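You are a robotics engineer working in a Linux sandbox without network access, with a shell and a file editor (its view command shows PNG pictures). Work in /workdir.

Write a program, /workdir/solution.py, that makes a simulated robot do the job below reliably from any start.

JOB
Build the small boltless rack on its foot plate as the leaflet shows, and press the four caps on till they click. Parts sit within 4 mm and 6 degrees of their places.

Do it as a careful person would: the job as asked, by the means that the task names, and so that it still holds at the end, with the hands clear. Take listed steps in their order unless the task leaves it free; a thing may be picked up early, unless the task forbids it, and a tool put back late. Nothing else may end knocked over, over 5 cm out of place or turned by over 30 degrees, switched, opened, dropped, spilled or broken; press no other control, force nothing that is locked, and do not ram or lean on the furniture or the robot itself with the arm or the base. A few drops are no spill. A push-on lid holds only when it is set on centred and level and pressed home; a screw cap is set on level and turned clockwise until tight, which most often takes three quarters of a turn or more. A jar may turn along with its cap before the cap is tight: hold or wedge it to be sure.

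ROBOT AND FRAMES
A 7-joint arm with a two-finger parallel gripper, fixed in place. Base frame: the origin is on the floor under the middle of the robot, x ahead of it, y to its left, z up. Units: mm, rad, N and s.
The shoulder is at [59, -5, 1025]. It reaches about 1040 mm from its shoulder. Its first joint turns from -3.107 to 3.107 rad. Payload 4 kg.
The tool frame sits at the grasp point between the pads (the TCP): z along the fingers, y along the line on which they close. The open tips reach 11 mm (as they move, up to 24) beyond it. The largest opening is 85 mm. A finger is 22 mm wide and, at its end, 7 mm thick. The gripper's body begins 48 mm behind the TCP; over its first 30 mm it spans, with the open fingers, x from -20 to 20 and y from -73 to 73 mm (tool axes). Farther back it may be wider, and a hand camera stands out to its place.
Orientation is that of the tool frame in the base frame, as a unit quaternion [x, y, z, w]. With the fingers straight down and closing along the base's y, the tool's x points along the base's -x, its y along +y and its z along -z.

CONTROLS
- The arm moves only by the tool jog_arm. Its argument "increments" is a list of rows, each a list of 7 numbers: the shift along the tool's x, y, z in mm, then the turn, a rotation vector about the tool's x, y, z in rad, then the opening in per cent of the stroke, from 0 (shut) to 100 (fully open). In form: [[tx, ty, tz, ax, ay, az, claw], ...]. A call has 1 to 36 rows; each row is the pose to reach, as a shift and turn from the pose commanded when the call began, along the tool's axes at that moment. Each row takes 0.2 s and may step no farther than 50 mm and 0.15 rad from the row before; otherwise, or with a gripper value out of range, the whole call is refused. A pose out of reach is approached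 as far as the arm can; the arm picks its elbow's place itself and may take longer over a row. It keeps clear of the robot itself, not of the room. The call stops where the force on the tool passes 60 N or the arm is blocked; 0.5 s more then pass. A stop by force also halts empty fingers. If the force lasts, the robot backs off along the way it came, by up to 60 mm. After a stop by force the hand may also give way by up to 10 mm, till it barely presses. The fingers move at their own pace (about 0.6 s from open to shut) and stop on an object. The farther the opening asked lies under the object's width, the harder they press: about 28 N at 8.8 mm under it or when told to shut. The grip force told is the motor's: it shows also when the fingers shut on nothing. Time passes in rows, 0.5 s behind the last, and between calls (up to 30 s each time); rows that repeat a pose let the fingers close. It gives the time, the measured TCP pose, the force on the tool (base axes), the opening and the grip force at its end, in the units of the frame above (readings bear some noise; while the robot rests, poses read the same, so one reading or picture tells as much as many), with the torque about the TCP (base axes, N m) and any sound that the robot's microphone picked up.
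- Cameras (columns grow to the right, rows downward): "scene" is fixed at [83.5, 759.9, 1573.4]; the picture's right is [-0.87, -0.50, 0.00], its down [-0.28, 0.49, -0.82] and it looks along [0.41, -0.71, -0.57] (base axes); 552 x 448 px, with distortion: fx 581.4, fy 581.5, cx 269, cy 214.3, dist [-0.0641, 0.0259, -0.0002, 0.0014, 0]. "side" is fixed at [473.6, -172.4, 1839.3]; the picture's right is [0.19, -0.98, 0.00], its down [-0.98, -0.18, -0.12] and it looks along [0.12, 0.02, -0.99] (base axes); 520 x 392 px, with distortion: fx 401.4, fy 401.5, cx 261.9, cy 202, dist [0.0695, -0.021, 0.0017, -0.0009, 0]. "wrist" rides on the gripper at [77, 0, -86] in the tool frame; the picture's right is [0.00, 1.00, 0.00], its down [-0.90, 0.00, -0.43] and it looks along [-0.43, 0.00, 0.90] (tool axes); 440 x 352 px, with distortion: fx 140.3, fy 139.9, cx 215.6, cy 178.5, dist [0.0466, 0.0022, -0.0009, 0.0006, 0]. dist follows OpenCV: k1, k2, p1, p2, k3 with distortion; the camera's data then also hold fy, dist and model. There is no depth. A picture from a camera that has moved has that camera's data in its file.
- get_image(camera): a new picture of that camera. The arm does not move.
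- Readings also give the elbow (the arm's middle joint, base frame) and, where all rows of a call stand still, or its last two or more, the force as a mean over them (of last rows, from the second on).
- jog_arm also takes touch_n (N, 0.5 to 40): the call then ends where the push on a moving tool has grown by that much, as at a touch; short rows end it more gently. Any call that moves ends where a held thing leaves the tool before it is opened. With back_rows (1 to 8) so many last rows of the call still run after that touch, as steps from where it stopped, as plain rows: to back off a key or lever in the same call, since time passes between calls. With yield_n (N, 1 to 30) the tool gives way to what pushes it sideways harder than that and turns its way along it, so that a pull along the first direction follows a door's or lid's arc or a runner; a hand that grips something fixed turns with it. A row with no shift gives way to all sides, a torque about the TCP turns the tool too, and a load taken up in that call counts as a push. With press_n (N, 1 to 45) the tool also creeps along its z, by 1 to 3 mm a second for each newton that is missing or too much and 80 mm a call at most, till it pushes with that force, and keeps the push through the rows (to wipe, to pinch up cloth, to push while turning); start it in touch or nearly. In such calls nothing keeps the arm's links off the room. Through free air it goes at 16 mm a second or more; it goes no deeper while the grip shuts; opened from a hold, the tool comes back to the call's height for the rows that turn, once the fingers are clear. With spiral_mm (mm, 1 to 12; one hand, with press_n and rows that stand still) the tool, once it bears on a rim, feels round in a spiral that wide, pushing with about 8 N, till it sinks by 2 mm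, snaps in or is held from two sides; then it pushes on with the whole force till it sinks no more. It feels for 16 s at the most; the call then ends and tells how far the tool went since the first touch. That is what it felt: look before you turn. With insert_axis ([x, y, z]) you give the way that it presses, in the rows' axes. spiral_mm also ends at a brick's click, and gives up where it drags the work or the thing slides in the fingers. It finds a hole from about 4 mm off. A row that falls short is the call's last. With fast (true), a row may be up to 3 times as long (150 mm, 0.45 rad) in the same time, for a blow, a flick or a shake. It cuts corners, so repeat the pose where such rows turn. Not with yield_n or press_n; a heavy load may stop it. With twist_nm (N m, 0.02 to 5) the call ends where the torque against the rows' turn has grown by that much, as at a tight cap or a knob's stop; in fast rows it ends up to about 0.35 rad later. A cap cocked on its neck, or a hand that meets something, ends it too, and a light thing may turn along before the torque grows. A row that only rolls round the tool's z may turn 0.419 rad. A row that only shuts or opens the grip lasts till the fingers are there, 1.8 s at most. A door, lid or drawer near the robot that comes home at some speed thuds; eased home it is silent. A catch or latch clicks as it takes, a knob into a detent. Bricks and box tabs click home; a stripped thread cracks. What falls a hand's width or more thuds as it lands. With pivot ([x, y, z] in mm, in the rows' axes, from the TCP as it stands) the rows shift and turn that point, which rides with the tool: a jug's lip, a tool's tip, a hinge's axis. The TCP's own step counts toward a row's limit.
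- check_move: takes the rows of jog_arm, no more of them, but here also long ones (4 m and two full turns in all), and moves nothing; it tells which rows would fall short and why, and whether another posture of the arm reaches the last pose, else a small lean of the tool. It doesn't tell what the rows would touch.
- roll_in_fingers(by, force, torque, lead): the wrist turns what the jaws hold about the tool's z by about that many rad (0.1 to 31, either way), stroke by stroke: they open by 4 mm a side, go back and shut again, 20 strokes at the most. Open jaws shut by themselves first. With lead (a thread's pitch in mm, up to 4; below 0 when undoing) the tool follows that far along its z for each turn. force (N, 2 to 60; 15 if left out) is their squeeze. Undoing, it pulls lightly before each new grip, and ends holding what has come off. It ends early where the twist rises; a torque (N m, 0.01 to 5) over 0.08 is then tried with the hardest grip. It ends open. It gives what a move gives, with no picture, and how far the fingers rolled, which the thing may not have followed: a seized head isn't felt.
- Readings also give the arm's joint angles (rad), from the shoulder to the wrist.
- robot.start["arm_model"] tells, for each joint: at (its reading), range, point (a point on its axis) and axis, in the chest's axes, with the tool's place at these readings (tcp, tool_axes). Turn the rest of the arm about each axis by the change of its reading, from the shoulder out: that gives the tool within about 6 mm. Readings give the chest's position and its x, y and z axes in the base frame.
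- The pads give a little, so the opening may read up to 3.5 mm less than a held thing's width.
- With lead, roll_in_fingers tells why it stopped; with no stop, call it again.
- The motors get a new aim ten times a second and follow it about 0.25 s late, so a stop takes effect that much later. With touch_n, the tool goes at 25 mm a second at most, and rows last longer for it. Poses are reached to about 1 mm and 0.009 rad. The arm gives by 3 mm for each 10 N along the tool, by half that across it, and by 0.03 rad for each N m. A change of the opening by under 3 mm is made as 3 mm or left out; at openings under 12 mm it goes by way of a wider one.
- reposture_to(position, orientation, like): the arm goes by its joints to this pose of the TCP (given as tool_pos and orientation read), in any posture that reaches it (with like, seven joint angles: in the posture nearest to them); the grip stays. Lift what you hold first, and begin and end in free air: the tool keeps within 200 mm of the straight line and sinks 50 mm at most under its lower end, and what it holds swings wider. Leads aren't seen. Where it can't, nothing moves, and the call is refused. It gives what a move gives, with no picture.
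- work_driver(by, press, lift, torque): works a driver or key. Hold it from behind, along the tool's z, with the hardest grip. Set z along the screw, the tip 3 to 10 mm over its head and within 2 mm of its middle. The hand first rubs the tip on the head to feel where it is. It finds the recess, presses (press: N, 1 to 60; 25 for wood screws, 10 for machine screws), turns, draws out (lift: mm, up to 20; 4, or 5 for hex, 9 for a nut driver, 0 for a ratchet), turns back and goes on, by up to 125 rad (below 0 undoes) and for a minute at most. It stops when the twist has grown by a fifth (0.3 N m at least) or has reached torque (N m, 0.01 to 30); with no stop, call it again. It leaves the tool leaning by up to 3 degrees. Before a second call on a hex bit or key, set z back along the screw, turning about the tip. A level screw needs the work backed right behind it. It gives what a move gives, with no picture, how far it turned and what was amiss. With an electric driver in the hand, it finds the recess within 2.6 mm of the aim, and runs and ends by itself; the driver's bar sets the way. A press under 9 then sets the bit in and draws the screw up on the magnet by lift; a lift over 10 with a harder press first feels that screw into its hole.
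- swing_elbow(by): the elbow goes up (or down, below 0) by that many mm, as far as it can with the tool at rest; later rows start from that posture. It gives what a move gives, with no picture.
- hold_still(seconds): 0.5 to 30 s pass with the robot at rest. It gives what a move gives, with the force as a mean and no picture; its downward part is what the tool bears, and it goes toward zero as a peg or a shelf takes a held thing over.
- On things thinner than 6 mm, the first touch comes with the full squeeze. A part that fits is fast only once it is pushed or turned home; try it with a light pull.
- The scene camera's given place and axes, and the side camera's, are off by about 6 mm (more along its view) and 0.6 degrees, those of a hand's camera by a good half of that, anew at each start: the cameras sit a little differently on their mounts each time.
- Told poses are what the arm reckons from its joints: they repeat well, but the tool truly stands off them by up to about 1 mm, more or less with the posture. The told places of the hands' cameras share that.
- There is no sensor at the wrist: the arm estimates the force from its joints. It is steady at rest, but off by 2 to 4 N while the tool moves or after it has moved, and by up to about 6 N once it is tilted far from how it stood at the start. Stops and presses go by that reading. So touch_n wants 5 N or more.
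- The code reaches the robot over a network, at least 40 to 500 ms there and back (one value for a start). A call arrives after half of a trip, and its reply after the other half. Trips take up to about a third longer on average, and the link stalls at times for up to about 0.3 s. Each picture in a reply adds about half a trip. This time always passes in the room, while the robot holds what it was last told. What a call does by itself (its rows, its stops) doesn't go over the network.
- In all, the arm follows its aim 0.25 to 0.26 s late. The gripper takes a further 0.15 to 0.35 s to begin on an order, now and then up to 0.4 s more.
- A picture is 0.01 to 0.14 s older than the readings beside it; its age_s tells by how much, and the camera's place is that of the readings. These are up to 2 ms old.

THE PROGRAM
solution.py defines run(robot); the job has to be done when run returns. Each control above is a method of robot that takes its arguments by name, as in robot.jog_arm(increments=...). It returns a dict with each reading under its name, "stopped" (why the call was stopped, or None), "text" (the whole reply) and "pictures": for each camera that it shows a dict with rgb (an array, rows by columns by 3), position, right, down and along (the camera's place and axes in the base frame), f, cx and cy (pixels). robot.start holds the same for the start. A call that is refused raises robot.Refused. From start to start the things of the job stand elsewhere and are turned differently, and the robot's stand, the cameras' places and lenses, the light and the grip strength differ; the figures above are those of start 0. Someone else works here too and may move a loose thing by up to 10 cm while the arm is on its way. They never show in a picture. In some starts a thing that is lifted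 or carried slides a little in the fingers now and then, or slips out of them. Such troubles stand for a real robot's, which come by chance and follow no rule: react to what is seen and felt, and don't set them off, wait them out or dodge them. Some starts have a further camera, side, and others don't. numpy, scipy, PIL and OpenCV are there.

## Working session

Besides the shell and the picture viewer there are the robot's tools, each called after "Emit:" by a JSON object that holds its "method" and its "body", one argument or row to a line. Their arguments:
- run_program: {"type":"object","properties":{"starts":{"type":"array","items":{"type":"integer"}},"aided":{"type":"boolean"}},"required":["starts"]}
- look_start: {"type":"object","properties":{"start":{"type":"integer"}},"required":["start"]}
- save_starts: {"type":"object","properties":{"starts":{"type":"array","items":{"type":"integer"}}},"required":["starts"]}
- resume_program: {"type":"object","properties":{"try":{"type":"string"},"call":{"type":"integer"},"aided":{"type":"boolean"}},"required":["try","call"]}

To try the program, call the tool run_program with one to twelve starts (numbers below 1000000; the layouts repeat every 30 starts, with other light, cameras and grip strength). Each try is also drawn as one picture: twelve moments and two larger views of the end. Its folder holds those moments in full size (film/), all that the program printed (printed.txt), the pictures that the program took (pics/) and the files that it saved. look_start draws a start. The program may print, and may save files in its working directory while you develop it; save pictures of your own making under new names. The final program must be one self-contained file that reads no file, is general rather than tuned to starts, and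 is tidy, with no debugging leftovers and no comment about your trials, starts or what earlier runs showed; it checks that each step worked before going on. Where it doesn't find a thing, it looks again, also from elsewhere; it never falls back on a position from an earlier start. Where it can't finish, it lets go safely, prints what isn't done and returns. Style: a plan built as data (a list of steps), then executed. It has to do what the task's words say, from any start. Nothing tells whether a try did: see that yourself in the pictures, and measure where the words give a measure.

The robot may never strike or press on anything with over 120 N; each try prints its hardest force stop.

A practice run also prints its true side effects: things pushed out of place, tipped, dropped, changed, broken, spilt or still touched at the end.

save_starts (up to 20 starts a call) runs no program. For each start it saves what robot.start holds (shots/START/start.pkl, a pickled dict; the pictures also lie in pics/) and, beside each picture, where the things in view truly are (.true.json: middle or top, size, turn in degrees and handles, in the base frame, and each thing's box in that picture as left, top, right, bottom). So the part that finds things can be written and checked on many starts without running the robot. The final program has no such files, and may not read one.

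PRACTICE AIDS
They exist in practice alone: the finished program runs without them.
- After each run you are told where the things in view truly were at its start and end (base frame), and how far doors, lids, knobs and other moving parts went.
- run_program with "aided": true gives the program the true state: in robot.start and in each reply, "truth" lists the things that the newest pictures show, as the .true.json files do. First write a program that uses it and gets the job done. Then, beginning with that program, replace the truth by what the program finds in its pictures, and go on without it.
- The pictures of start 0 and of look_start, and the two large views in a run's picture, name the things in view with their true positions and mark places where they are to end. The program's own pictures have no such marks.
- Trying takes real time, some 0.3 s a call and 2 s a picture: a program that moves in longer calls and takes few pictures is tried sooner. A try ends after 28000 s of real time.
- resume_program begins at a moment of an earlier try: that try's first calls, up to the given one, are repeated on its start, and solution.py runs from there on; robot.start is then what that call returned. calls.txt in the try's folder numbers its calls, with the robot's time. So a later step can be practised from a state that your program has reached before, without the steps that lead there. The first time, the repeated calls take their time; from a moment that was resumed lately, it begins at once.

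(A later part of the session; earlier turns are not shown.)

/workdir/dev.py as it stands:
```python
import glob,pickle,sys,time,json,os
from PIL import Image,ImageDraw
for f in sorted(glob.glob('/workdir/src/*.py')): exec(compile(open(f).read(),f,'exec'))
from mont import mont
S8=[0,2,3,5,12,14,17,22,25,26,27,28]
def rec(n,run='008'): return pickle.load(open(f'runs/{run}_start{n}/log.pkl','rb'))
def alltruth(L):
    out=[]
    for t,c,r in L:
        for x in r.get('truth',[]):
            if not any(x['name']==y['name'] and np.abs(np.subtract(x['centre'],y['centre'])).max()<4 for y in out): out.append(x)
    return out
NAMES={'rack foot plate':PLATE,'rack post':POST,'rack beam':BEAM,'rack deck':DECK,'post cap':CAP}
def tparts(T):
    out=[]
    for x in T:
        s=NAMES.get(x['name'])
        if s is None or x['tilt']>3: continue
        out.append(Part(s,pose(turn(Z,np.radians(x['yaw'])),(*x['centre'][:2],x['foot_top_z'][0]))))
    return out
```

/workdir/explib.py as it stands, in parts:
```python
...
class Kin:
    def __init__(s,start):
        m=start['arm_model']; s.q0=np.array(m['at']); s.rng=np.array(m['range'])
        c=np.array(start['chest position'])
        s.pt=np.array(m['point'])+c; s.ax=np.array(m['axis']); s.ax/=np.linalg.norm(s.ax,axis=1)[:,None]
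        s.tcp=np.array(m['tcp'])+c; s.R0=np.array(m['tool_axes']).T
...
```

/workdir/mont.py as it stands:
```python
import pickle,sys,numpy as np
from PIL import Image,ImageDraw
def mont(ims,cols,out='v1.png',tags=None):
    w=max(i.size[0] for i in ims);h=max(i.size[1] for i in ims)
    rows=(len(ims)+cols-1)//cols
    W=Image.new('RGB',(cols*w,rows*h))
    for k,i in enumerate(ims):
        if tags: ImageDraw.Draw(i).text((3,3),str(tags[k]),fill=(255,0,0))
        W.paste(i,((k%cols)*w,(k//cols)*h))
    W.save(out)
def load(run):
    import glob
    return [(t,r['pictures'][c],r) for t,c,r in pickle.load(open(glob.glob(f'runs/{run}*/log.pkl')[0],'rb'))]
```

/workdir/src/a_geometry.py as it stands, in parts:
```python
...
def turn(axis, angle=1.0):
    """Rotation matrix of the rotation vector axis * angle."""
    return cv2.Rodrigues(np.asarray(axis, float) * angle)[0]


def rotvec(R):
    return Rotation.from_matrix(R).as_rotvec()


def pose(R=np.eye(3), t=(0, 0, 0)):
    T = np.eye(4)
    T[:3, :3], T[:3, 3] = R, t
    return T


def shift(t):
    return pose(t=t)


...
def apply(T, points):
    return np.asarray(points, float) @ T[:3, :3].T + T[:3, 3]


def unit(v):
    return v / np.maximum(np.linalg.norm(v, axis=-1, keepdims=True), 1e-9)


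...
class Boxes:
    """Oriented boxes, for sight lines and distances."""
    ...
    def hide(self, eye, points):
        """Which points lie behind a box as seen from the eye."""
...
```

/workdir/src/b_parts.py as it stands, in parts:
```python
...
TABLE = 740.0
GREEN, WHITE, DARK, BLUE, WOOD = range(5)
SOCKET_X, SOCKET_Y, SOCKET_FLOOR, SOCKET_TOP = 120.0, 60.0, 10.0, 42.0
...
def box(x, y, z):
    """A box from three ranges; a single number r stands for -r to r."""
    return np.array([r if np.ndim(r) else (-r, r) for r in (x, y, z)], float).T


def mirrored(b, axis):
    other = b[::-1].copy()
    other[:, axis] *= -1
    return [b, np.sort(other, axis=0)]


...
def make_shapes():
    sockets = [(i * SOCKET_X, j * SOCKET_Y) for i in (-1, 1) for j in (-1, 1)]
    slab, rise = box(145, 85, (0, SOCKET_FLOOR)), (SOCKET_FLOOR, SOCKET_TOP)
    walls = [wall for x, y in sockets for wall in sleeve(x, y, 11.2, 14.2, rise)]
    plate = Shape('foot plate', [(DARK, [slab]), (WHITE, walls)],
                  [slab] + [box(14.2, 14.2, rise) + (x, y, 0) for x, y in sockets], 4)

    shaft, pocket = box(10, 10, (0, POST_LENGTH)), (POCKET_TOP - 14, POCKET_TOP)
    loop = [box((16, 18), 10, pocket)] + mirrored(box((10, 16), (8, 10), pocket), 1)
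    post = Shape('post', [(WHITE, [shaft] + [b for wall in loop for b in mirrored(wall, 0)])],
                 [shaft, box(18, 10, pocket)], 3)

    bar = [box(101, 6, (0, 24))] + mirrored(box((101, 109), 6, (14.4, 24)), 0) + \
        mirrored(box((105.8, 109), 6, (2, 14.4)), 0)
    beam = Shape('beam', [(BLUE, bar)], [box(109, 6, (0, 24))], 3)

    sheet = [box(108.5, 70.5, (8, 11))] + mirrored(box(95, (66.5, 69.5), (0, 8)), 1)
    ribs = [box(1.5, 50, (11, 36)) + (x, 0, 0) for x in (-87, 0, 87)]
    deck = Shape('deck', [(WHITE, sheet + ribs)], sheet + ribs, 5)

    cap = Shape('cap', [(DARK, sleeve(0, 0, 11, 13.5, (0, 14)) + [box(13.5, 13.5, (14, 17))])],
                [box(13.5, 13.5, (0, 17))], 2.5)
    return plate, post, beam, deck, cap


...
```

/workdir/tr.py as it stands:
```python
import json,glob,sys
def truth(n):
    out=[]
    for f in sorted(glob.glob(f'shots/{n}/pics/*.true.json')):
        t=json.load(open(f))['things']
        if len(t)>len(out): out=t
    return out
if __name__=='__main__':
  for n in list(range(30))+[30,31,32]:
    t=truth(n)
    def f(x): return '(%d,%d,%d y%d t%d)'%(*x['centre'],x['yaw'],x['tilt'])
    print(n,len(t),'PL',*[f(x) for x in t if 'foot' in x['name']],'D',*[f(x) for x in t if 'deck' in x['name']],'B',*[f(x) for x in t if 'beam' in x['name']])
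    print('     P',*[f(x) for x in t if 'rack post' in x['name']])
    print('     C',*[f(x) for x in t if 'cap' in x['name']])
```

View /workdir/v1.png

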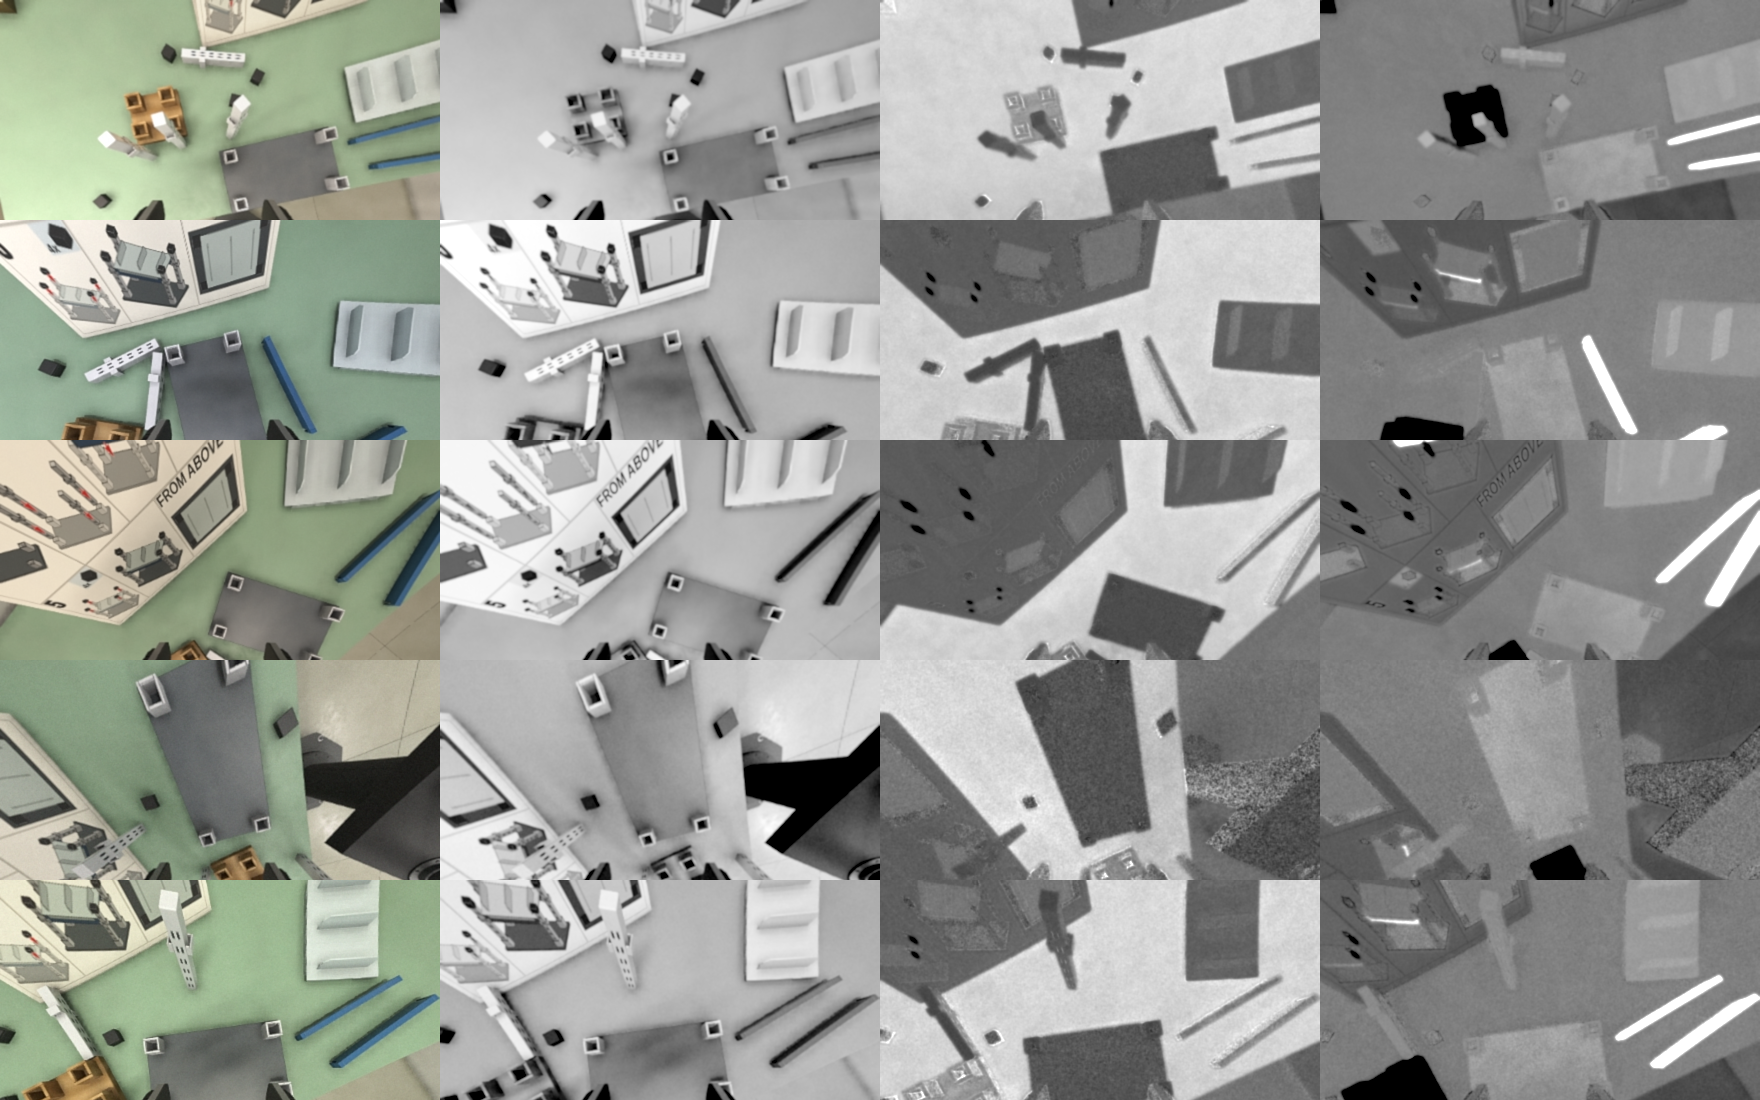

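```bash
cd /workdir && python - <<'EOF'
import re
s=open('src/b_parts.py').read()
s=s.replace("GREEN, WHITE, DARK, BLUE, WOOD = range(5)","GREEN, WHITE, GREY, DARK, BLUE, WOOD = range(6)").replace("[(DARK, [slab])","[(GREY, [slab])")
s+='''# ---------------------------------------------------------------- the hand


def tip_reach(opening):
    """How far the finger tips stand beyond the tool point."""
    return math.sqrt(57.5 ** 2 - (opening / 2 - 5.7) ** 2) - 33


def finger_boxes(opening):
    w, tip = opening / 2, tip_reach(opening)
    finger = [box(11, (w, w + 7.5), (tip - 38, tip)),
              box(8, (w + 5, w + 15), (tip - 45, tip - 19)),
              box(14, (w + 5, w + 32), (tip - 66, tip - 38))]
    return [b for piece in finger for b in mirrored(piece, 1)]


def body_boxes(opening):
    return [box(20, max(62, opening / 2 + 31), (-100, -46)), box(42, 44, (-170, -66)),
            box((-60, -36), 21, (-128, -78))]


CAMERA_BOXES = [box((62, 104), 15, (-135, -80)), box((40, 96), 48, (-170, -135))]


'''
open('src/b_parts.py','w').write(s)
EOF
cat > src/c_view.py <<'EOF'
# ---------------------------------------------------------------- pictures

# How brightness, greenness and blueness rise from the background into a part of each colour.
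CONTRAST = {WHITE: (1, -4, 0), GREY: (-1, -4, 0), DARK: (-1.5, 0, 0), BLUE: (-0.7, 0, 1.2)}


def ramp(value, zero, one):
    return np.clip((value - zero) / (one - zero), 0, 1)


def sample(image, uv):
    """Bilinear samples of an image at an array of pixel positions."""
    flat = uv.reshape(-1, 2).astype(np.float32)
    count = len(flat)
    grid = np.concatenate([flat, np.zeros((-count % 512 or 512, 2), np.float32)]).reshape(-1, 512, 2)
    values = cv2.remap(image, grid, None, cv2.INTER_LINEAR, borderMode=cv2.BORDER_REPLICATE)
    return values.reshape(grid.size // 2, -1)[:count].reshape(uv.shape[:-1] + image.shape[2:])


class Camera:
    """A camera's mounting error and the colour in which it sees the table."""

    def __init__(self, on_hand):
        self.on_hand = on_hand
        self.error = np.eye(4)
        self.doubt = np.repeat((3.0, 0.006) if on_hand else (7.0, 0.012), 3)
        self.tint = None

    def learn_tint(self, pictures):
        logs = np.concatenate([np.log(cv2.blur(p['rgb'], (5, 5))[::3, ::3].reshape(-1, 3) + 4.0) for p in pictures])
        tints = logs - logs.mean(1, keepdims=True)
        usable = (logs.mean(1) > 4.2) & (np.abs(tints[:, 2] - tints[:, 0]) < 0.3)
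        tints = tints[usable]
        self.tint = np.median(tints[tints[:, 1] > np.percentile(tints[:, 1], 96) - 0.025], 0)


class View:
    """One picture, with maps of how well each pixel suits each colour."""

    def __init__(self, camera, picture, robot_boxes):
        self.camera, self.robot = camera, robot_boxes
        u, _, v = np.linalg.svd(np.array([picture['right'], picture['down'], picture['along']], float).T)
        self.told = pose(u @ v, picture['position'])
        self.focal = np.array([picture['f'], picture.get('fy', picture['f'])])
        self.middle = np.array([picture['cx'], picture['cy']])
        self.lens = np.array(picture.get('dist', np.zeros(5)), float)
        rgb = picture['rgb'].astype(np.float32)
        self.size = np.array(rgb.shape[1::-1])
        mix = np.array([[1 / 3, -0.5, -1], [1 / 3, 1, 0], [1 / 3, -0.5, 1]], np.float32)
        balanced = (rgb + 4) / np.exp(camera.tint).astype(np.float32)
        light, green, blue = np.moveaxis(np.log(cv2.GaussianBlur(balanced, (0, 0), 0.7)) @ mix, 2, 0)
        table = (np.abs(green) < 0.04) & (np.abs(blue) < 0.08) & (light > 4)
        level = np.median(light[table]) if table.sum() > 300 else 5.0
        light = light - level
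        self.features = balanced @ mix / np.float32(np.exp(level))
        plain = ramp(np.abs(blue), 0.32, 0.2)
        neutral = plain * ramp(green, -0.05, -0.09)
        self.suits = np.stack([
            plain * ramp(green, -0.09, -0.05) * ramp(light, -0.95, -0.65),
            neutral * ramp(light, -0.55, -0.2),
            neutral * ramp(light, -1.2, -0.9) * ramp(light, 0.2, 0.0),
            plain * np.maximum(ramp(light, -0.65, -0.9), neutral * ramp(light, -0.3, -0.6)),
            ramp(blue, 0.2, 0.36),
            ramp(blue, -0.3, -0.45)], 2).astype(np.float32)

    @property
    def T(self):
        return self.told @ self.camera.error

    @property
    def eye(self):
        return self.T[:3, 3]

    def project(self, points):
        """Pixel positions of points, and which of them fall into the picture."""
        local = apply(inv(self.T), points)
        depth = np.maximum(local[..., 2], 1e-3)
        x, y = local[..., 0] / depth, local[..., 1] / depth
        r2 = x * x + y * y
        ahead = (depth > 10) & (r2 < ((self.size / self.focal) ** 2).sum() / 3)
        r2 = np.minimum(r2, 9)
        k1, k2, p1, p2, k3 = self.lens
        radial = 1 + r2 * (k1 + r2 * (k2 + r2 * k3))
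        uv = np.stack([x * radial + 2 * p1 * x * y + p2 * (r2 + 2 * x * x),
                       y * radial + 2 * p2 * x * y + p1 * (r2 + 2 * y * y)], -1) * self.focal + self.middle
        return uv, ahead & (uv > 3).all(-1) & (uv < self.size - 4).all(-1)

    def sees(self, points, blockers):
        """Which points are in the picture and hidden neither by the robot nor by the blockers."""
        seen = self.project(points)[1]
        for boxes in (self.robot, blockers):
            seen[seen] = ~boxes.hide(self.eye, points[seen])
        return seen


def visible_edges(view, shape, T, blockers):
    """The edge samples of a shape that show in a view.

    Returns the points and directions in the shape's frame, a direction along the brighter
    or only visible face, the colours, and which samples lie on the outline.
    """
    e = shape.edges
    sight = unit(apply(inv(T), view.eye) - e[:, :3])
    n1, n2 = e[:, 6:9], e[:, 9:12]
    f1, f2 = (sight * n1).sum(1), (sight * n2).sum(1)
    outline = f1 * f2 < 0
    brighter = (n1 - n2) @ T[2, :3]
    crease = (np.minimum(f1, f2) > 0.25) & (np.abs(brighter) > 0.6)
    keep = outline | crease
    keep[keep] = view.sees(apply(T, (e[:, :3] + 0.25 * (n1 + n2))[keep]), blockers)
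    first = np.where(outline, f1 > 0, brighter > 0)[:, None]
    inward = np.where(outline[:, None], -(n1 + n2), np.where(first, -n2, -n1))
    return e[keep, :3], e[keep, 3:6], inward[keep], e[keep, 12].astype(int), outline[keep]


def match_edges(view, T, edges, reach):
    """Looks across each edge sample for its edge in the picture, some `reach` pixels each way.

    Returns the points, their outward pixel normals, the offsets found and their weights.
    """
    points, along, inward, colours, outline = edges
    P = apply(T, points)
    uv = view.project(P)[0]
    tangent = view.project(apply(T, points + along))[0] - uv
    density = np.minimum(1, 1.5 * np.linalg.norm(tangent, axis=1))
    tangent = unit(tangent)
    normal = tangent[:, ::-1] * (1, -1)
    normal *= -np.sign(((view.project(apply(T, points + inward))[0] - uv) * normal).sum(1))[:, None]
    half = math.ceil(4 * reach) + 5
    offsets = np.arange(-half, half + 1) / 2
    line = uv[:, None] + offsets[:, None] * normal[:, None]
    profile = sum(sample(view.features, line + s * tangent[:, None]) for s in (-0.8, 0.8)) / 2
    contrast = np.array([CONTRAST[c] if o else (1, 0, 0) for c, o in zip(colours, outline)])
    rise = np.maximum((profile[:, :-2] - profile[:, 2:]) * contrast[:, None], 0)
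    strength = np.linalg.norm(rise, axis=2)
    suits = sample(view.suits, line)[np.arange(len(uv)), :, colours]
    inside = np.maximum(suits[:, :-8], suits[:, 2:-6])
    before, middle, after = strength[:, 2:-4], strength[:, 3:-3], strength[:, 4:-2]
    score = (middle >= before) * (middle > after) * ramp(middle, 0.03, 0.15) * (0.1 + 0.9 * inside)
    beyond = np.minimum(suits[:, 7:-1], suits[:, 8:])
    score *= 1 - 0.5 * beyond * outline[:, None]
    best = (score * (1 + middle) * np.exp(-0.5 * (offsets[4:-4] / reach) ** 2)).argmax(1)
    a, b, c, weight = (v[np.arange(len(uv)), best] for v in (before, middle, after, score))
    found = offsets[4:-4][best] + 0.25 * np.clip((a - c) / np.minimum(a - 2 * b + c, -1e-6), -1, 1)
    return P, normal, found, weight, density


def stiffness(T, move, twist, pivot=(0, 0, 0)):
    """Information matrix of a pose that is known to `move` mm and `twist` rad about a pivot, in the axes of T."""
    R = T[:3, :3].T
    lever = np.cross(np.eye(3), np.asarray(pivot, float)).T
    rows = np.block([[R, R @ lever], [np.zeros((3, 3)), R]]) / np.r_[move * np.ones(3), twist * np.ones(3)][:, None]
    return rows.T @ rows


RESTING = stiffness(np.eye(4), (30, 30, 0.15), (0.002, 0.002, 1))
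UPRIGHT = stiffness(np.eye(4), (30, 30, 10), (0.01, 0.01, 1))
FREE = stiffness(np.eye(4), 20, 0.3)


def fit(priors, views, scenery, reaches=(3, 2, 1.5, 1, 0.7), cameras=()):
    """Moves parts (and the given cameras) till their edges meet those in the views.

    priors maps each part to the information matrix that ties it to its present pose;
    scenery lists the other things that may hide them.
    """
    parts = list(priors)
    unknowns = parts + list(cameras)
    ties = [priors[p] for p in parts] + [np.diag(c.doubt ** -2) for c in cameras]
    moved = np.zeros((len(unknowns), 6))
    for k, camera in enumerate(cameras, len(parts)):
        moved[k] = np.r_[camera.error[:3, 3], rotvec(camera.error[:3, :3])]
    for stage, reach in enumerate(reaches):
        if stage % 2 == 0:
            blockers = Boxes([(p.T, p.shape.boxes) for p in dict.fromkeys(parts + list(scenery))])
            shown = [(i, view, visible_edges(view, part.shape, part.T, blockers))
                     for i, part in enumerate(parts) for view in views]
        terms = []
        for i, view, edges in shown:
            if len(edges[0]) < 6:
                continue
            P, normal, found, weight, density = match_edges(view, parts[i].T, edges, reach)
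            local = apply(inv(view.T), P)
            slope = normal * view.focal / local[:, 2:]
            slope = np.c_[slope, -(slope * local[:, :2]).sum(1) / local[:, 2]]
            pull = slope @ view.T[:3, :3].T
            J, columns = np.c_[pull, np.cross(P - parts[i].centre, pull)], 6 * i + np.arange(6)
            if view.camera in cameras:
                J = np.c_[J, -slope, -np.cross(local, slope)]
                columns = np.r_[columns, 6 * unknowns.index(view.camera) + np.arange(6)]
            terms.append((J, columns, found, weight * density))
        step = np.zeros(moved.size)
        for _ in range(4):
            H, g = np.zeros((moved.size,) * 2), np.zeros(moved.size)
            for k, tie in enumerate(ties):
                H[6 * k:6 * k + 6, 6 * k:6 * k + 6] = tie
                g[6 * k:6 * k + 6] = -tie @ moved[k]
            for J, columns, found, weight in terms:
                w = weight / (1 + ((found - J @ step[columns]) / (0.6 * reach)) ** 2) ** 2 / max(reach, 0.7) ** 2
                H[np.ix_(columns, columns)] += J.T @ (J * w[:, None])
                g[columns] += J.T @ (found * w)
            step = np.linalg.solve(H, g)
        step = step.reshape(-1, 6)
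        moved += step
        for part, d in zip(parts, step):
            part.T = shift(part.centre + d[:3]) @ pose(turn(d[3:])) @ shift(-part.centre) @ part.T
        for camera, d in zip(cameras, step[len(parts):]):
            camera.error = camera.error @ pose(turn(d[3:]), d[:3])


def agreement(part, views, scenery):
    """How well a part's pose explains the views.

    Returns the share of its outline found in place, the share of its faces that show
    in their colour, and how many outline samples could be judged.
    """
    blockers = Boxes([(p.T, p.shape.boxes) for p in dict.fromkeys([part] + list(scenery))])
    faces = part.shape.faces
    P, N = apply(part.T, faces[:, :3] + 0.3 * faces[:, 3:6]), faces[:, 3:6] @ part.T[:3, :3].T
    met = judged = coloured = area = 0.0
    for view in views:
        edges = visible_edges(view, part.shape, part.T, blockers)
        if len(edges[0]) >= 6:
            _, _, found, weight, density = match_edges(view, part.T, edges, 1.0)
            counted = density * edges[4]
            met += (counted * ramp(weight, 0.05, 0.4) * ramp(np.abs(found), 1.4, 0.6)).sum()
            judged += counted.sum()
        facing = (unit(view.eye - P) * N).sum(1)
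        seen = facing > 0.1
        seen[seen] = view.sees(P[seen], blockers)
        size = (facing * np.minimum(1, 1.5 * view.focal[0] / np.linalg.norm(view.eye - P, axis=1)) ** 2)[seen]
        suits = sample(view.suits, view.project(P[seen])[0])
        coloured += (size * suits[np.arange(len(size)), faces[seen, 6].astype(int)]).sum()
        area += size.sum()
    return met / max(judged, 1e-6), coloured / max(area, 1e-6), judged


EOF
cat >> dev.py <<'EOF'
np.set_printoptions(precision=2,suppress=True,linewidth=200)
def toolT(r): return pose(Rotation.from_quat(r['orientation']).as_matrix(),r['tool_pos'])
def mkviews(L,fixed=False):
    cams={'wrist':Camera(True),'scene':Camera(False),'side':Camera(False)}
    for k,c in cams.items():
        ps=[r['pictures'][k] for t,cc,r in L if cc==k]
        if ps: c.learn_tint(ps)
    V=[]
    for t,c,r in L:
        if c!='wrist' and not fixed: continue
        rd=r['reading']; w=rd['width']
        v=View(cams[c],r['pictures'][c],Boxes([(toolT(rd),np.array(finger_boxes(w)+body_boxes(w))+np.array([[-2],[2]]))])); v.rgb=r['pictures'][c]['rgb']; v.tag=t; V.append(v)
    return cams,V
def overlay(v,parts,crop=None,sc=3,scenery=(),match=True,around=None,half=50):
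    if around is not None:
        u=v.project(np.array([around]))[0][0]; crop=(int(u[0])-half,int(u[1])-half,int(u[0])+half,int(u[1])+half)
    crop=crop or (0,0,*v.size)
    im=Image.fromarray(v.rgb).crop(crop); im=im.resize((im.size[0]*sc,im.size[1]*sc),Image.BICUBIC); d=ImageDraw.Draw(im)
    B=Boxes([(p.T,p.shape.boxes) for p in dict.fromkeys(list(parts)+list(scenery))])
    for p in parts:
        e=visible_edges(v,p.shape,p.T,B)
        if len(e[0])==0: continue
        uv=v.project(apply(p.T,e[0]))[0]
        for (x,y),o in zip((uv+0.5-crop[:2])*sc,e[4]): d.ellipse((x-.8,y-.8,x+.8,y+.8),fill=(255,0,0) if o else (255,0,255))
    return im
def yawof(T): return np.degrees(math.atan2(T[1,0],T[0,0]))
EOF
python - <<'EOF'
exec(open('/workdir/dev.py').read())
for n in S8[:6]:
    L=rec(n); cams,V=mkviews(L); parts=tparts(alltruth(L)); T0=[p.T.copy() for p in parts]
    t=time.time(); fit({p:RESTING for p in parts},V,[],(2,2,1.5,1,1,0.7,0.7),[cams['wrist']])
    e=cams['wrist'].error; print(n,'%.1fs'%(time.time()-t),e[:3,3],np.degrees(rotvec(e[:3,:3])))
    if n<4:
      for p,T in zip(parts,T0): print('   %-10s'%p.shape.name,p.T[:3,3]-T[:3,3],'%.1f'%(yawof(p.T)-yawof(T)),np.array(agreement(p,V,parts)))
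    if n==2:
        ims=[overlay(v,parts,(0,0,440,230),2) for v in (V[2],V[8],V[12],V[13])]; mont(ims,2,'v1.png')
EOF
```

```text
0 0.8s [ 0.23 -0.53  1.1 ] [-0.15  0.3  -0.47]
   foot plate [-0.15  1.11 -0.02] 0.1 [   0.86    0.85 1397.94]
   post       [-0.25  1.24  0.01] -0.8 [  0.74   0.94 760.66]
   post       [-0.14  0.31 -0.07] 1.1 [  0.68   0.86 831.27]
   post       [ 0.09  0.07 -0.02] -0.9 [  0.8    0.9  540.24]
   post       [-0.64 -1.05  0.02] -1.9 [  0.75   0.9  569.35]
   beam       [ 0.81  0.73 -0.03] 0.3 [  0.87   0.96 902.88]
   beam       [ 0.43  1.32 -0.  ] 0.5 [  0.82   0.92 904.65]
   deck       [-0.12  2.04 -0.04] 0.5 [   0.65    0.98 1050.66]
   cap        [0.36 0.5  0.04] -0.1 [  0.91   0.72 290.72]
   cap        [-0.85  0.11  0.05] 0.8 [  0.82   0.71 159.3 ]
   cap        [0.27 0.4  0.02] -0.6 [  0.79   0.69 277.37]
   cap        [-0.73  0.98 -0.06] -0.2 [  0.84   0.83 222.84]
2 0.7s [-0.05 -1.05  1.07] [-0.15 -0.08 -0.19]
   foot plate [ 2.76 -1.27  0.08] -0.0 [   0.84    0.85 1329.99]
   post       [ 2.65  0.25 -0.05] -0.1 [  0.67   0.88 511.2 ]
   post       [3.42 0.77 0.04] -0.2 [  0.73   0.88 668.61]
   post       [2.91 0.26 0.04] -0.8 [  0.66   0.89 605.61]
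   beam       [ 2.2  -1.33 -0.07] -0.1 [  0.84   0.94 906.58]
   beam       [ 2.46 -1.65 -0.07] -0.3 [  0.8    0.94 810.94]
   deck       [ 2.1 -2.  -0. ] 0.3 [   0.68    0.99 1176.25]
   cap        [ 3.92  0.56 -0.01] -0.1 [  0.83   0.76 227.99]
   cap        [ 3.15 -0.47 -0.04] -0.9 [  0.78   0.78 329.85]
   cap        [ 3.47  0.93 -0.01] 1.5 [  0.87   0.65 206.66]
   cap        [ 3.57  0.65 -0.  ] 2.3 [  0.85   0.63 197.51]
3 0.8s [-0.52  2.14  5.66] [-0.05  0.17  0.08]
   foot plate [ 0.01 -0.19  0.18] 0.1 [   0.92    0.83 1276.85]
   post       [-1.07 -0.07 -0.04] -1.1 [  0.79   0.86 709.77]
   post       [-0.02 -0.48  0.01] 0.8 [  0.77   0.93 997.84]
   post       [-0.48 -0.08  0.01] -1.0 [  0.72   0.88 878.62]
   post       [-0.66 -0.24 -0.02] 0.5 [  0.63   0.85 402.81]
   beam       [-0.05 -0.43 -0.04] -0.3 [  0.92   0.94 870.28]
   beam       [-0.64 -0.79 -0.01] -0.1 [  0.92   0.95 772.72]
   deck       [-0.1  -0.36  0.01] 0.2 [   0.64    0.97 1277.06]
   cap        [-0.39  0.52  0.  ] 0.8 [  0.98   0.84 283.09]
   cap        [-0.22  0.5   0.  ] 0.8 [  0.95   0.7  189.39]
   cap        [-0.11 -0.12  0.01] 0.4 [  0.95   0.72 147.73]
   cap        [-0.43 -0.39 -0.01] 0.1 [  0.97   0.76 279.62]
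5 0.7s [ 2.26  2.53 -2.17] [0.01 0.19 0.23]
12 0.7s [-1.34 -0.22 -3.47] [ 0.38 -0.03  0.24]
14 0.8s [ 2.56  3.21 -0.7 ] [ 0.27  0.   -0.04]
```

View /workdir/v1.png

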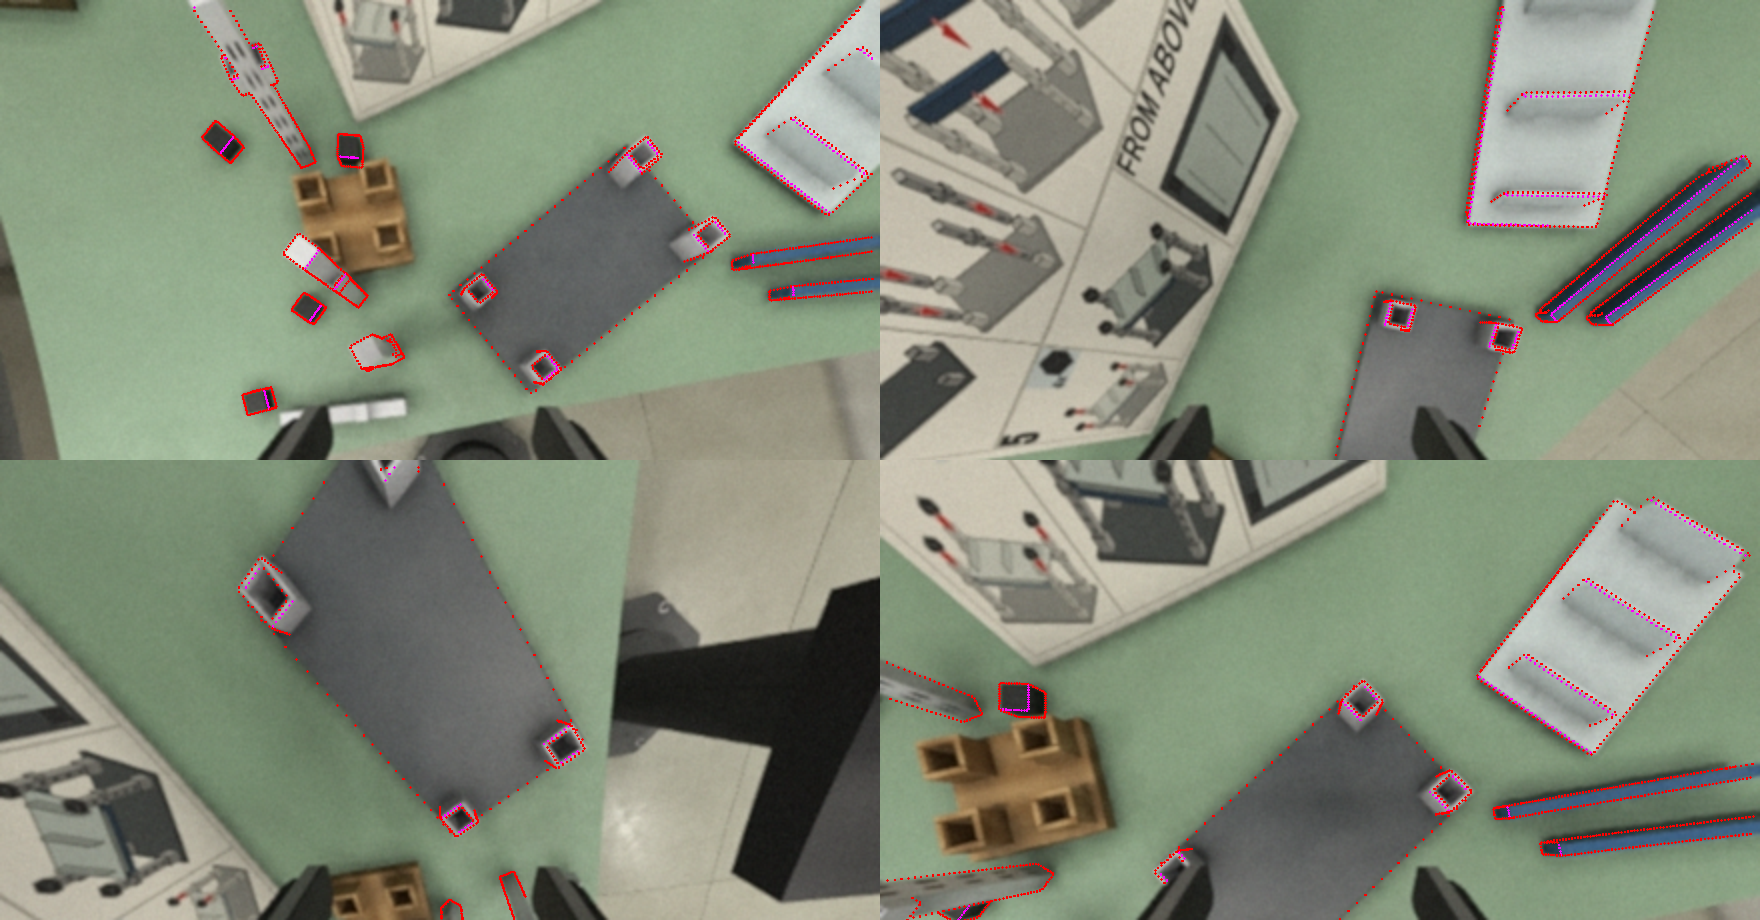

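```bash
cd /workdir && python - <<'EOF'
exec(open('/workdir/dev.py').read())
import copy
for n in (2,3):
    L=rec(n); cams,V=mkviews(L); parts=tparts(alltruth(L))
    fit({p:stiffness(np.eye(4),0.02,0.0005) for p in parts},V,[],(3,2,2,1.5,1,1,0.7,0.7),[cams['wrist']])
    e=cams['wrist'].error; print(n,e[:3,3],np.degrees(rotvec(e[:3,:3])))
    for v in V:
        c=copy.deepcopy(cams['wrist']); c.doubt*=3; v.camera=c; T0=v.T
        fit({p:stiffness(np.eye(4),0.02,0.0005) for p in parts},[v],[],(2,1.5,1,1,0.7,0.7),[c])
        D=v.T@inv(T0); P=np.r_[v.eye[:2],760]
        print(v.tag,'cam',c.error[:3,3],np.degrees(rotvec(c.error[:3,:3])),'world shift at table',apply(D,P)-P, '%.2f'%yawof(D))
EOF
```

```text
2 [1.59 1.59 1.51] [-0.19 -0.19 -0.25]
A cam [2.76 0.99 0.25] [-0.22 -0.47 -0.19] world shift at table [0.04 0.75 1.26] -0.05
A cam [0.32 0.21 1.39] [-0.3  -0.55 -0.34] world shift at table [-2.57  2.52  0.14] 0.10
A cam [0.65 0.1  2.21] [-0.41 -0.02 -0.19] world shift at table [ 0.11 -0.16 -0.69] -0.06
A cam [ 0.65 -0.21  1.5 ] [-0.47 -0.48 -0.33] world shift at table [-0.55  2.71  0.02] 0.09
A cam [-1.36  2.95  1.16] [-0.01  0.26 -0.06] world shift at table [0.02 0.26 0.34] -0.19
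A cam [-5.68  3.64 -2.53] [-0.2   0.55 -0.09] world shift at table [-0.36  3.35  3.99] -0.16
B cam [0.14 1.18 0.27] [-0.1   0.23 -0.26] world shift at table [-1.06 -1.1   1.17] 0.08
B cam [-1.58  1.5   1.44] [-0.12 -0.17 -0.38] world shift at table [-0.03  3.2   0.05] 0.13
B cam [-1.1   3.68 -1.08] [ 0.   -0.11 -0.27] world shift at table [1.4  1.9  2.84] 0.03
B cam [ 0.03 -0.11  3.65] [-0.3  -0.41 -0.56] world shift at table [-2.04  2.52 -2.36] 0.28
B cam [1.93 1.07 0.82] [-0.32 -0.34 -0.27] world shift at table [-0.07  0.59  0.61] -0.00
B cam [-0.  0.  0.] [0. 0. 0.] world shift at table [-0.43  2.91  1.27] -0.22
plate cam [ 3.49 -0.13  2.36] [-0.1  -0.24 -0.39] world shift at table [-1.63 -1.36 -1.52] 0.11
plate cam [-0.82  4.15  2.88] [ 0.28 -0.18 -0.3 ] world shift at table [ 0.5   2.29 -1.52] 0.05
plate cam [-3.44 -0.98  1.65] [-0.08  0.   -0.21] world shift at table [-2.92  4.   -1.25] 0.04
3 [-0.86  1.55  5.83] [-0.11  0.19  0.08]
A cam [-0.45  0.19  5.21] [-0.25  0.12  0.18] world shift at table [0.42 0.28 0.63] -0.10
A cam [1.15 0.78 4.27] [-0.17 -0.11  0.13] world shift at table [0.35 0.24 1.56] -0.05
A cam [-1.15  1.22  5.6 ] [-0.17  0.21  0.11] world shift at table [-0.    0.2   0.24] -0.03
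A cam [0.15 0.9  5.16] [-0.15  0.09  0.08] world shift at table [ 0.43 -0.34  0.67] -0.00
A cam [-1.11  3.04  6.32] [0.07 0.18 0.06] world shift at table [ 0.03  0.46 -0.5 ] 0.02
A cam [-3.37  1.48  4.19] [-0.21  0.53  0.12] world shift at table [-0.3   0.64  1.63] -0.04
B cam [-2.96  5.15  4.19] [0.37 0.54 0.15] world shift at table [-0.01  0.49  2.13] -0.02
B cam [-1.34  1.67  5.85] [-0.08  0.23  0.22] world shift at table [ 0.02  0.13 -0.  ] -0.14
B cam [-0.67  2.02  5.53] [-0.05  0.1   0.11] world shift at table [0.19 0.3  0.36] -0.05
B cam [2.39 3.18 6.51] [ 0.14 -0.18  0.08] world shift at table [ 0.67 -0.89 -0.47] -0.05
B cam [-0.49 -0.41  5.83] [-0.26  0.13  0.26] world shift at table [ 1.   -0.32 -0.28] -0.19
B cam [-0.02 -0.01  0.  ] [-0.  0.  0.] world shift at table [-0.54  2.98  5.56] 0.05
plate cam [-1.33  3.45  6.12] [0.15 0.26 0.18] world shift at table [0.02 0.56 0.56] -0.06
plate cam [-1.2   2.17  6.19] [-0.01  0.2   0.13] world shift at table [-0.03  0.32 -0.4 ] -0.05
plate cam [-0.9   1.48  5.37] [-0.11  0.23  0.14] world shift at table [0.32 0.16 0.39] -0.03
```

```bash
cd /workdir && python - <<'EOF'
exec(open('/workdir/dev.py').read())
ims=[]
def wire(v,T,boxes,crop,sc):
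    im=Image.fromarray(np.clip((v.rgb/255.)**0.6*255,0,255).astype('u1')).crop(crop); im=im.resize((im.size[0]*sc,im.size[1]*sc),Image.BICUBIC); d=ImageDraw.Draw(im)
    for b in boxes:
        for i,j,k in ((0,1,2),(1,2,0),(2,0,1)):
            for sj in(0,1):
                for sk in (0,1):
                    P=np.zeros((8,3)); P[:,i]=np.linspace(b[0,i],b[1,i],8); P[:,j]=b[sj,j]; P[:,k]=b[sk,k]
                    uv=(v.project(apply(T,P))[0]+.5-crop[:2])*sc; d.line([tuple(x) for x in uv],fill=(255,0,0))
    return im
for n in (2,3,5,12):
    L=rec(n); cams,V=mkviews(L); parts=tparts(alltruth(L))
    fit({p:RESTING for p in parts},V,[],(3,2,2,1.5,1,1,0.7,0.7),[cams['wrist']])
    v=V[8]; rd=L[10][2]['reading']; T=toolT(rd)
    print(n,cams['wrist'].error[:3,3],apply(inv(T),v.told[:3,3]),apply(inv(T),v.eye))
    ims.append(wire(v,T,finger_boxes(rd['width'])[:2],(100,190,330,280),4))
mont(ims,2,'v1.png')
EOF
```

```text
2 [-0.04 -1.06  1.07] [ 76.76  -0.66 -86.08] [ 77.26  -0.71 -84.66]
3 [-0.52  2.13  5.66] [ 76.83   1.09 -86.2 ] [ 72.47   0.56 -82.01]
5 [ 2.26  2.54 -2.16] [ 76.3    0.53 -85.82] [ 74.94   2.79 -88.87]
12 [-1.34 -0.22 -3.47] [ 76.12  -0.59 -86.4 ] [ 77.81  -1.93 -89.44]
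```

View /workdir/v1.png

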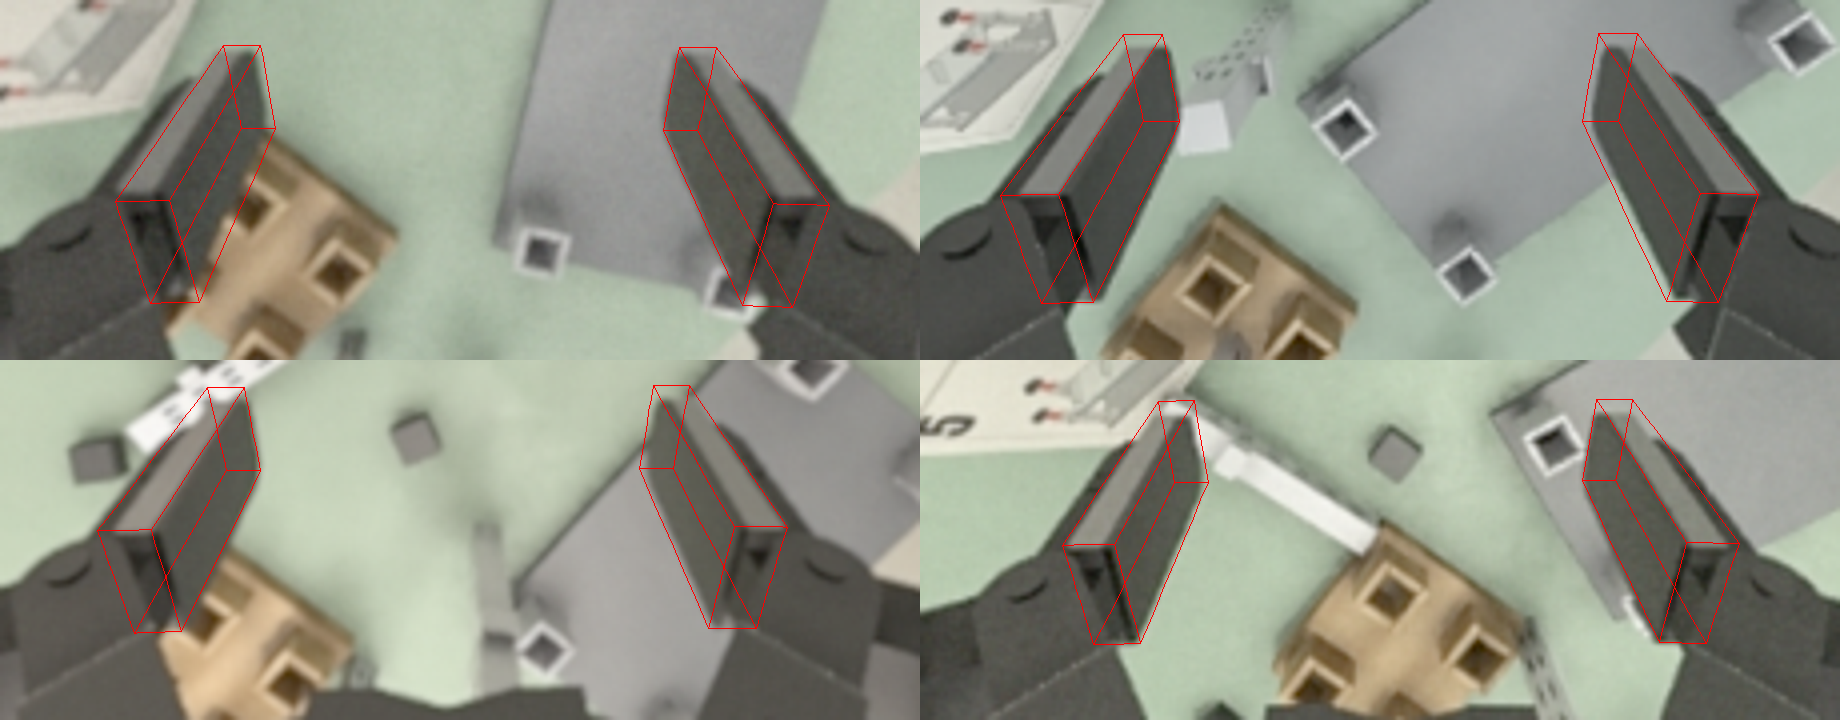

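```bash
cd /workdir && cat > resid.py <<'EOF'
exec(open('/workdir/dev.py').read())
def faceres(shape,obs,sym=(0,1)):
    """least squares for the shift of each face plane, from (view,T,blockers) observations"""
    keys={};rows=[]
    for v,T,B in obs:
        e=visible_edges(v,shape,T,B)
        if len(e[0])<3: continue
        P,normal,found,w,dens=match_edges(v,T,e,1.0)
        for p,al,n,f,ww,o in zip(e[0],e[1],normal,found,w*dens,e[4]):
            if ww<0.15: continue
            r={}
            for ax in range(3):
                if al[ax]: continue
                sg=np.sign(p[ax]) if ax in sym else 1
                d=np.eye(3)[ax]*sg*0.5
                uv=v.project(apply(T,np.array([p,p+d])))[0]
                k=keys.setdefault((ax,round(p[ax]*sg,1)),len(keys)); r[k]=(uv[1]-uv[0])@n*2
            rows.append((r,f,ww,o))
    A=np.zeros((len(rows),len(keys)+1)); b=np.array([r[1] for r in rows]); w=np.array([r[2] for r in rows])
    for i,r in enumerate(rows):
        for k,x in r[0].items(): A[i,k]=x
        A[i,-1]=r[3]
    x=np.zeros(A.shape[1])
    for it in range(6):
        W=w/(1+((b-A@x)/0.6)**2)**2; H=A.T@(A*W[:,None])+np.eye(len(x))*1; H[-1,-1]+=1e6; x=np.linalg.solve(H,A.T@(W*b))
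    sd=np.sqrt(np.diag(np.linalg.inv(H)))
    print(shape.name,'rms %.2f'%np.sqrt((W*(b-A@x)**2).sum()/W.sum()),'; '.join('%s %.1f->%.2f(%.2f)'%('xyz'[k[0]],k[1],k[1]+x[i],sd[i]) for k,i in sorted(keys.items())))
if __name__=='__main__':
  obs={s:[] for s in (PLATE,POST,BEAM,DECK,CAP)}
  for n in S8:
    L=rec(n); cams,V=mkviews(L); parts=tparts(alltruth(L))
    fit({p:RESTING for p in parts},V,[],(3,2,2,1.5,1,1,0.7,0.7),[cams['wrist']])
    B=Boxes([(p.T,p.shape.boxes) for p in parts])
    for p in parts: obs[p.shape]+=[(v,p.T,B) for v in V if np.linalg.norm(v.eye-p.centre)<420]
  for s in obs: faceres(s,obs[s])
EOF
python resid.py
```

```text
foot plate rms 0.26 x 105.8->105.32(0.07); x 108.8->109.11(0.09); x 131.2->130.72(0.11); x 134.2->134.64(0.09); x 145.0->144.60(0.15); y 45.8->45.36(0.10); y 48.8->49.28(0.08); y 71.2->70.53(0.13); y 74.2->74.61(0.07); y 85.0->84.40(0.10); z 0.0->-0.13(0.78); z 10.0->11.22(0.26); z 42.0->41.99(0.11)
post rms 0.26 x 10.0->9.82(0.03); x 16.0->15.47(0.09); x 18.0->18.12(0.06); y 8.0->7.41(0.11); y 10.0->9.87(0.03); z 0.0->1.35(0.33); z 100.0->100.51(0.16); z 114.0->114.11(0.09); z 160.0->159.68(0.05)
beam rms 0.20 x 101.0->100.48(0.52); x 105.8->105.84(0.90); x 109.0->108.91(0.14); y 6.0->5.80(0.04); z 0.0->1.37(0.21); z 2.0->2.53(0.72); z 14.4->14.64(0.84); z 24.0->23.72(0.09)
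deck rms 0.19 x 1.5->2.00(0.18); x 85.5->83.35(0.15); x 88.5->87.30(0.18); x 95.0->94.98(0.95); x 108.5->108.67(0.10); y 50.0->50.08(0.76); y 69.5->68.48(0.34); y 70.5->70.68(0.08); z 0.0->0.70(0.93); z 8.0->9.21(0.43); z 11.0->10.88(0.16); z 36.0->35.64(0.19)
cap rms 0.19 x 13.5->13.24(0.06); y 13.5->13.32(0.07); z 0.0->0.17(0.23); z 17.0->16.41(0.14)
```

```bash
cd /workdir && python - <<'EOF'
exec(open('/workdir/dev.py').read())
from tr import truth
import collections
c=collections.Counter()
for n in range(30):
    for f in glob.glob(f'shots/{n}/pics/*.true.json'):
        for x in json.load(open(f))['things']:
            if x['name'] not in NAMES: c[(x['name'],tuple(x['size']),tuple(x['foot_top_z']))]+=1
print(c)
ims=[]
for n,k in ((14,'scene'),(14,'side'),(8,'scene'),(24,'scene')):
    s=pickle.load(open(f'shots/{n}/start.pkl','rb')); ims.append(Image.fromarray(s['pictures'][k]['rgb']))
mont(ims,4,'v1.png')
EOF
```

```text
Counter({('post holder', (130.0, 120.0, 40.0), (740.0, 780.0)): 69, ('rack leaflet', (420.0, 193.0, 265.0), (740.0, 1005.0)): 6})
```

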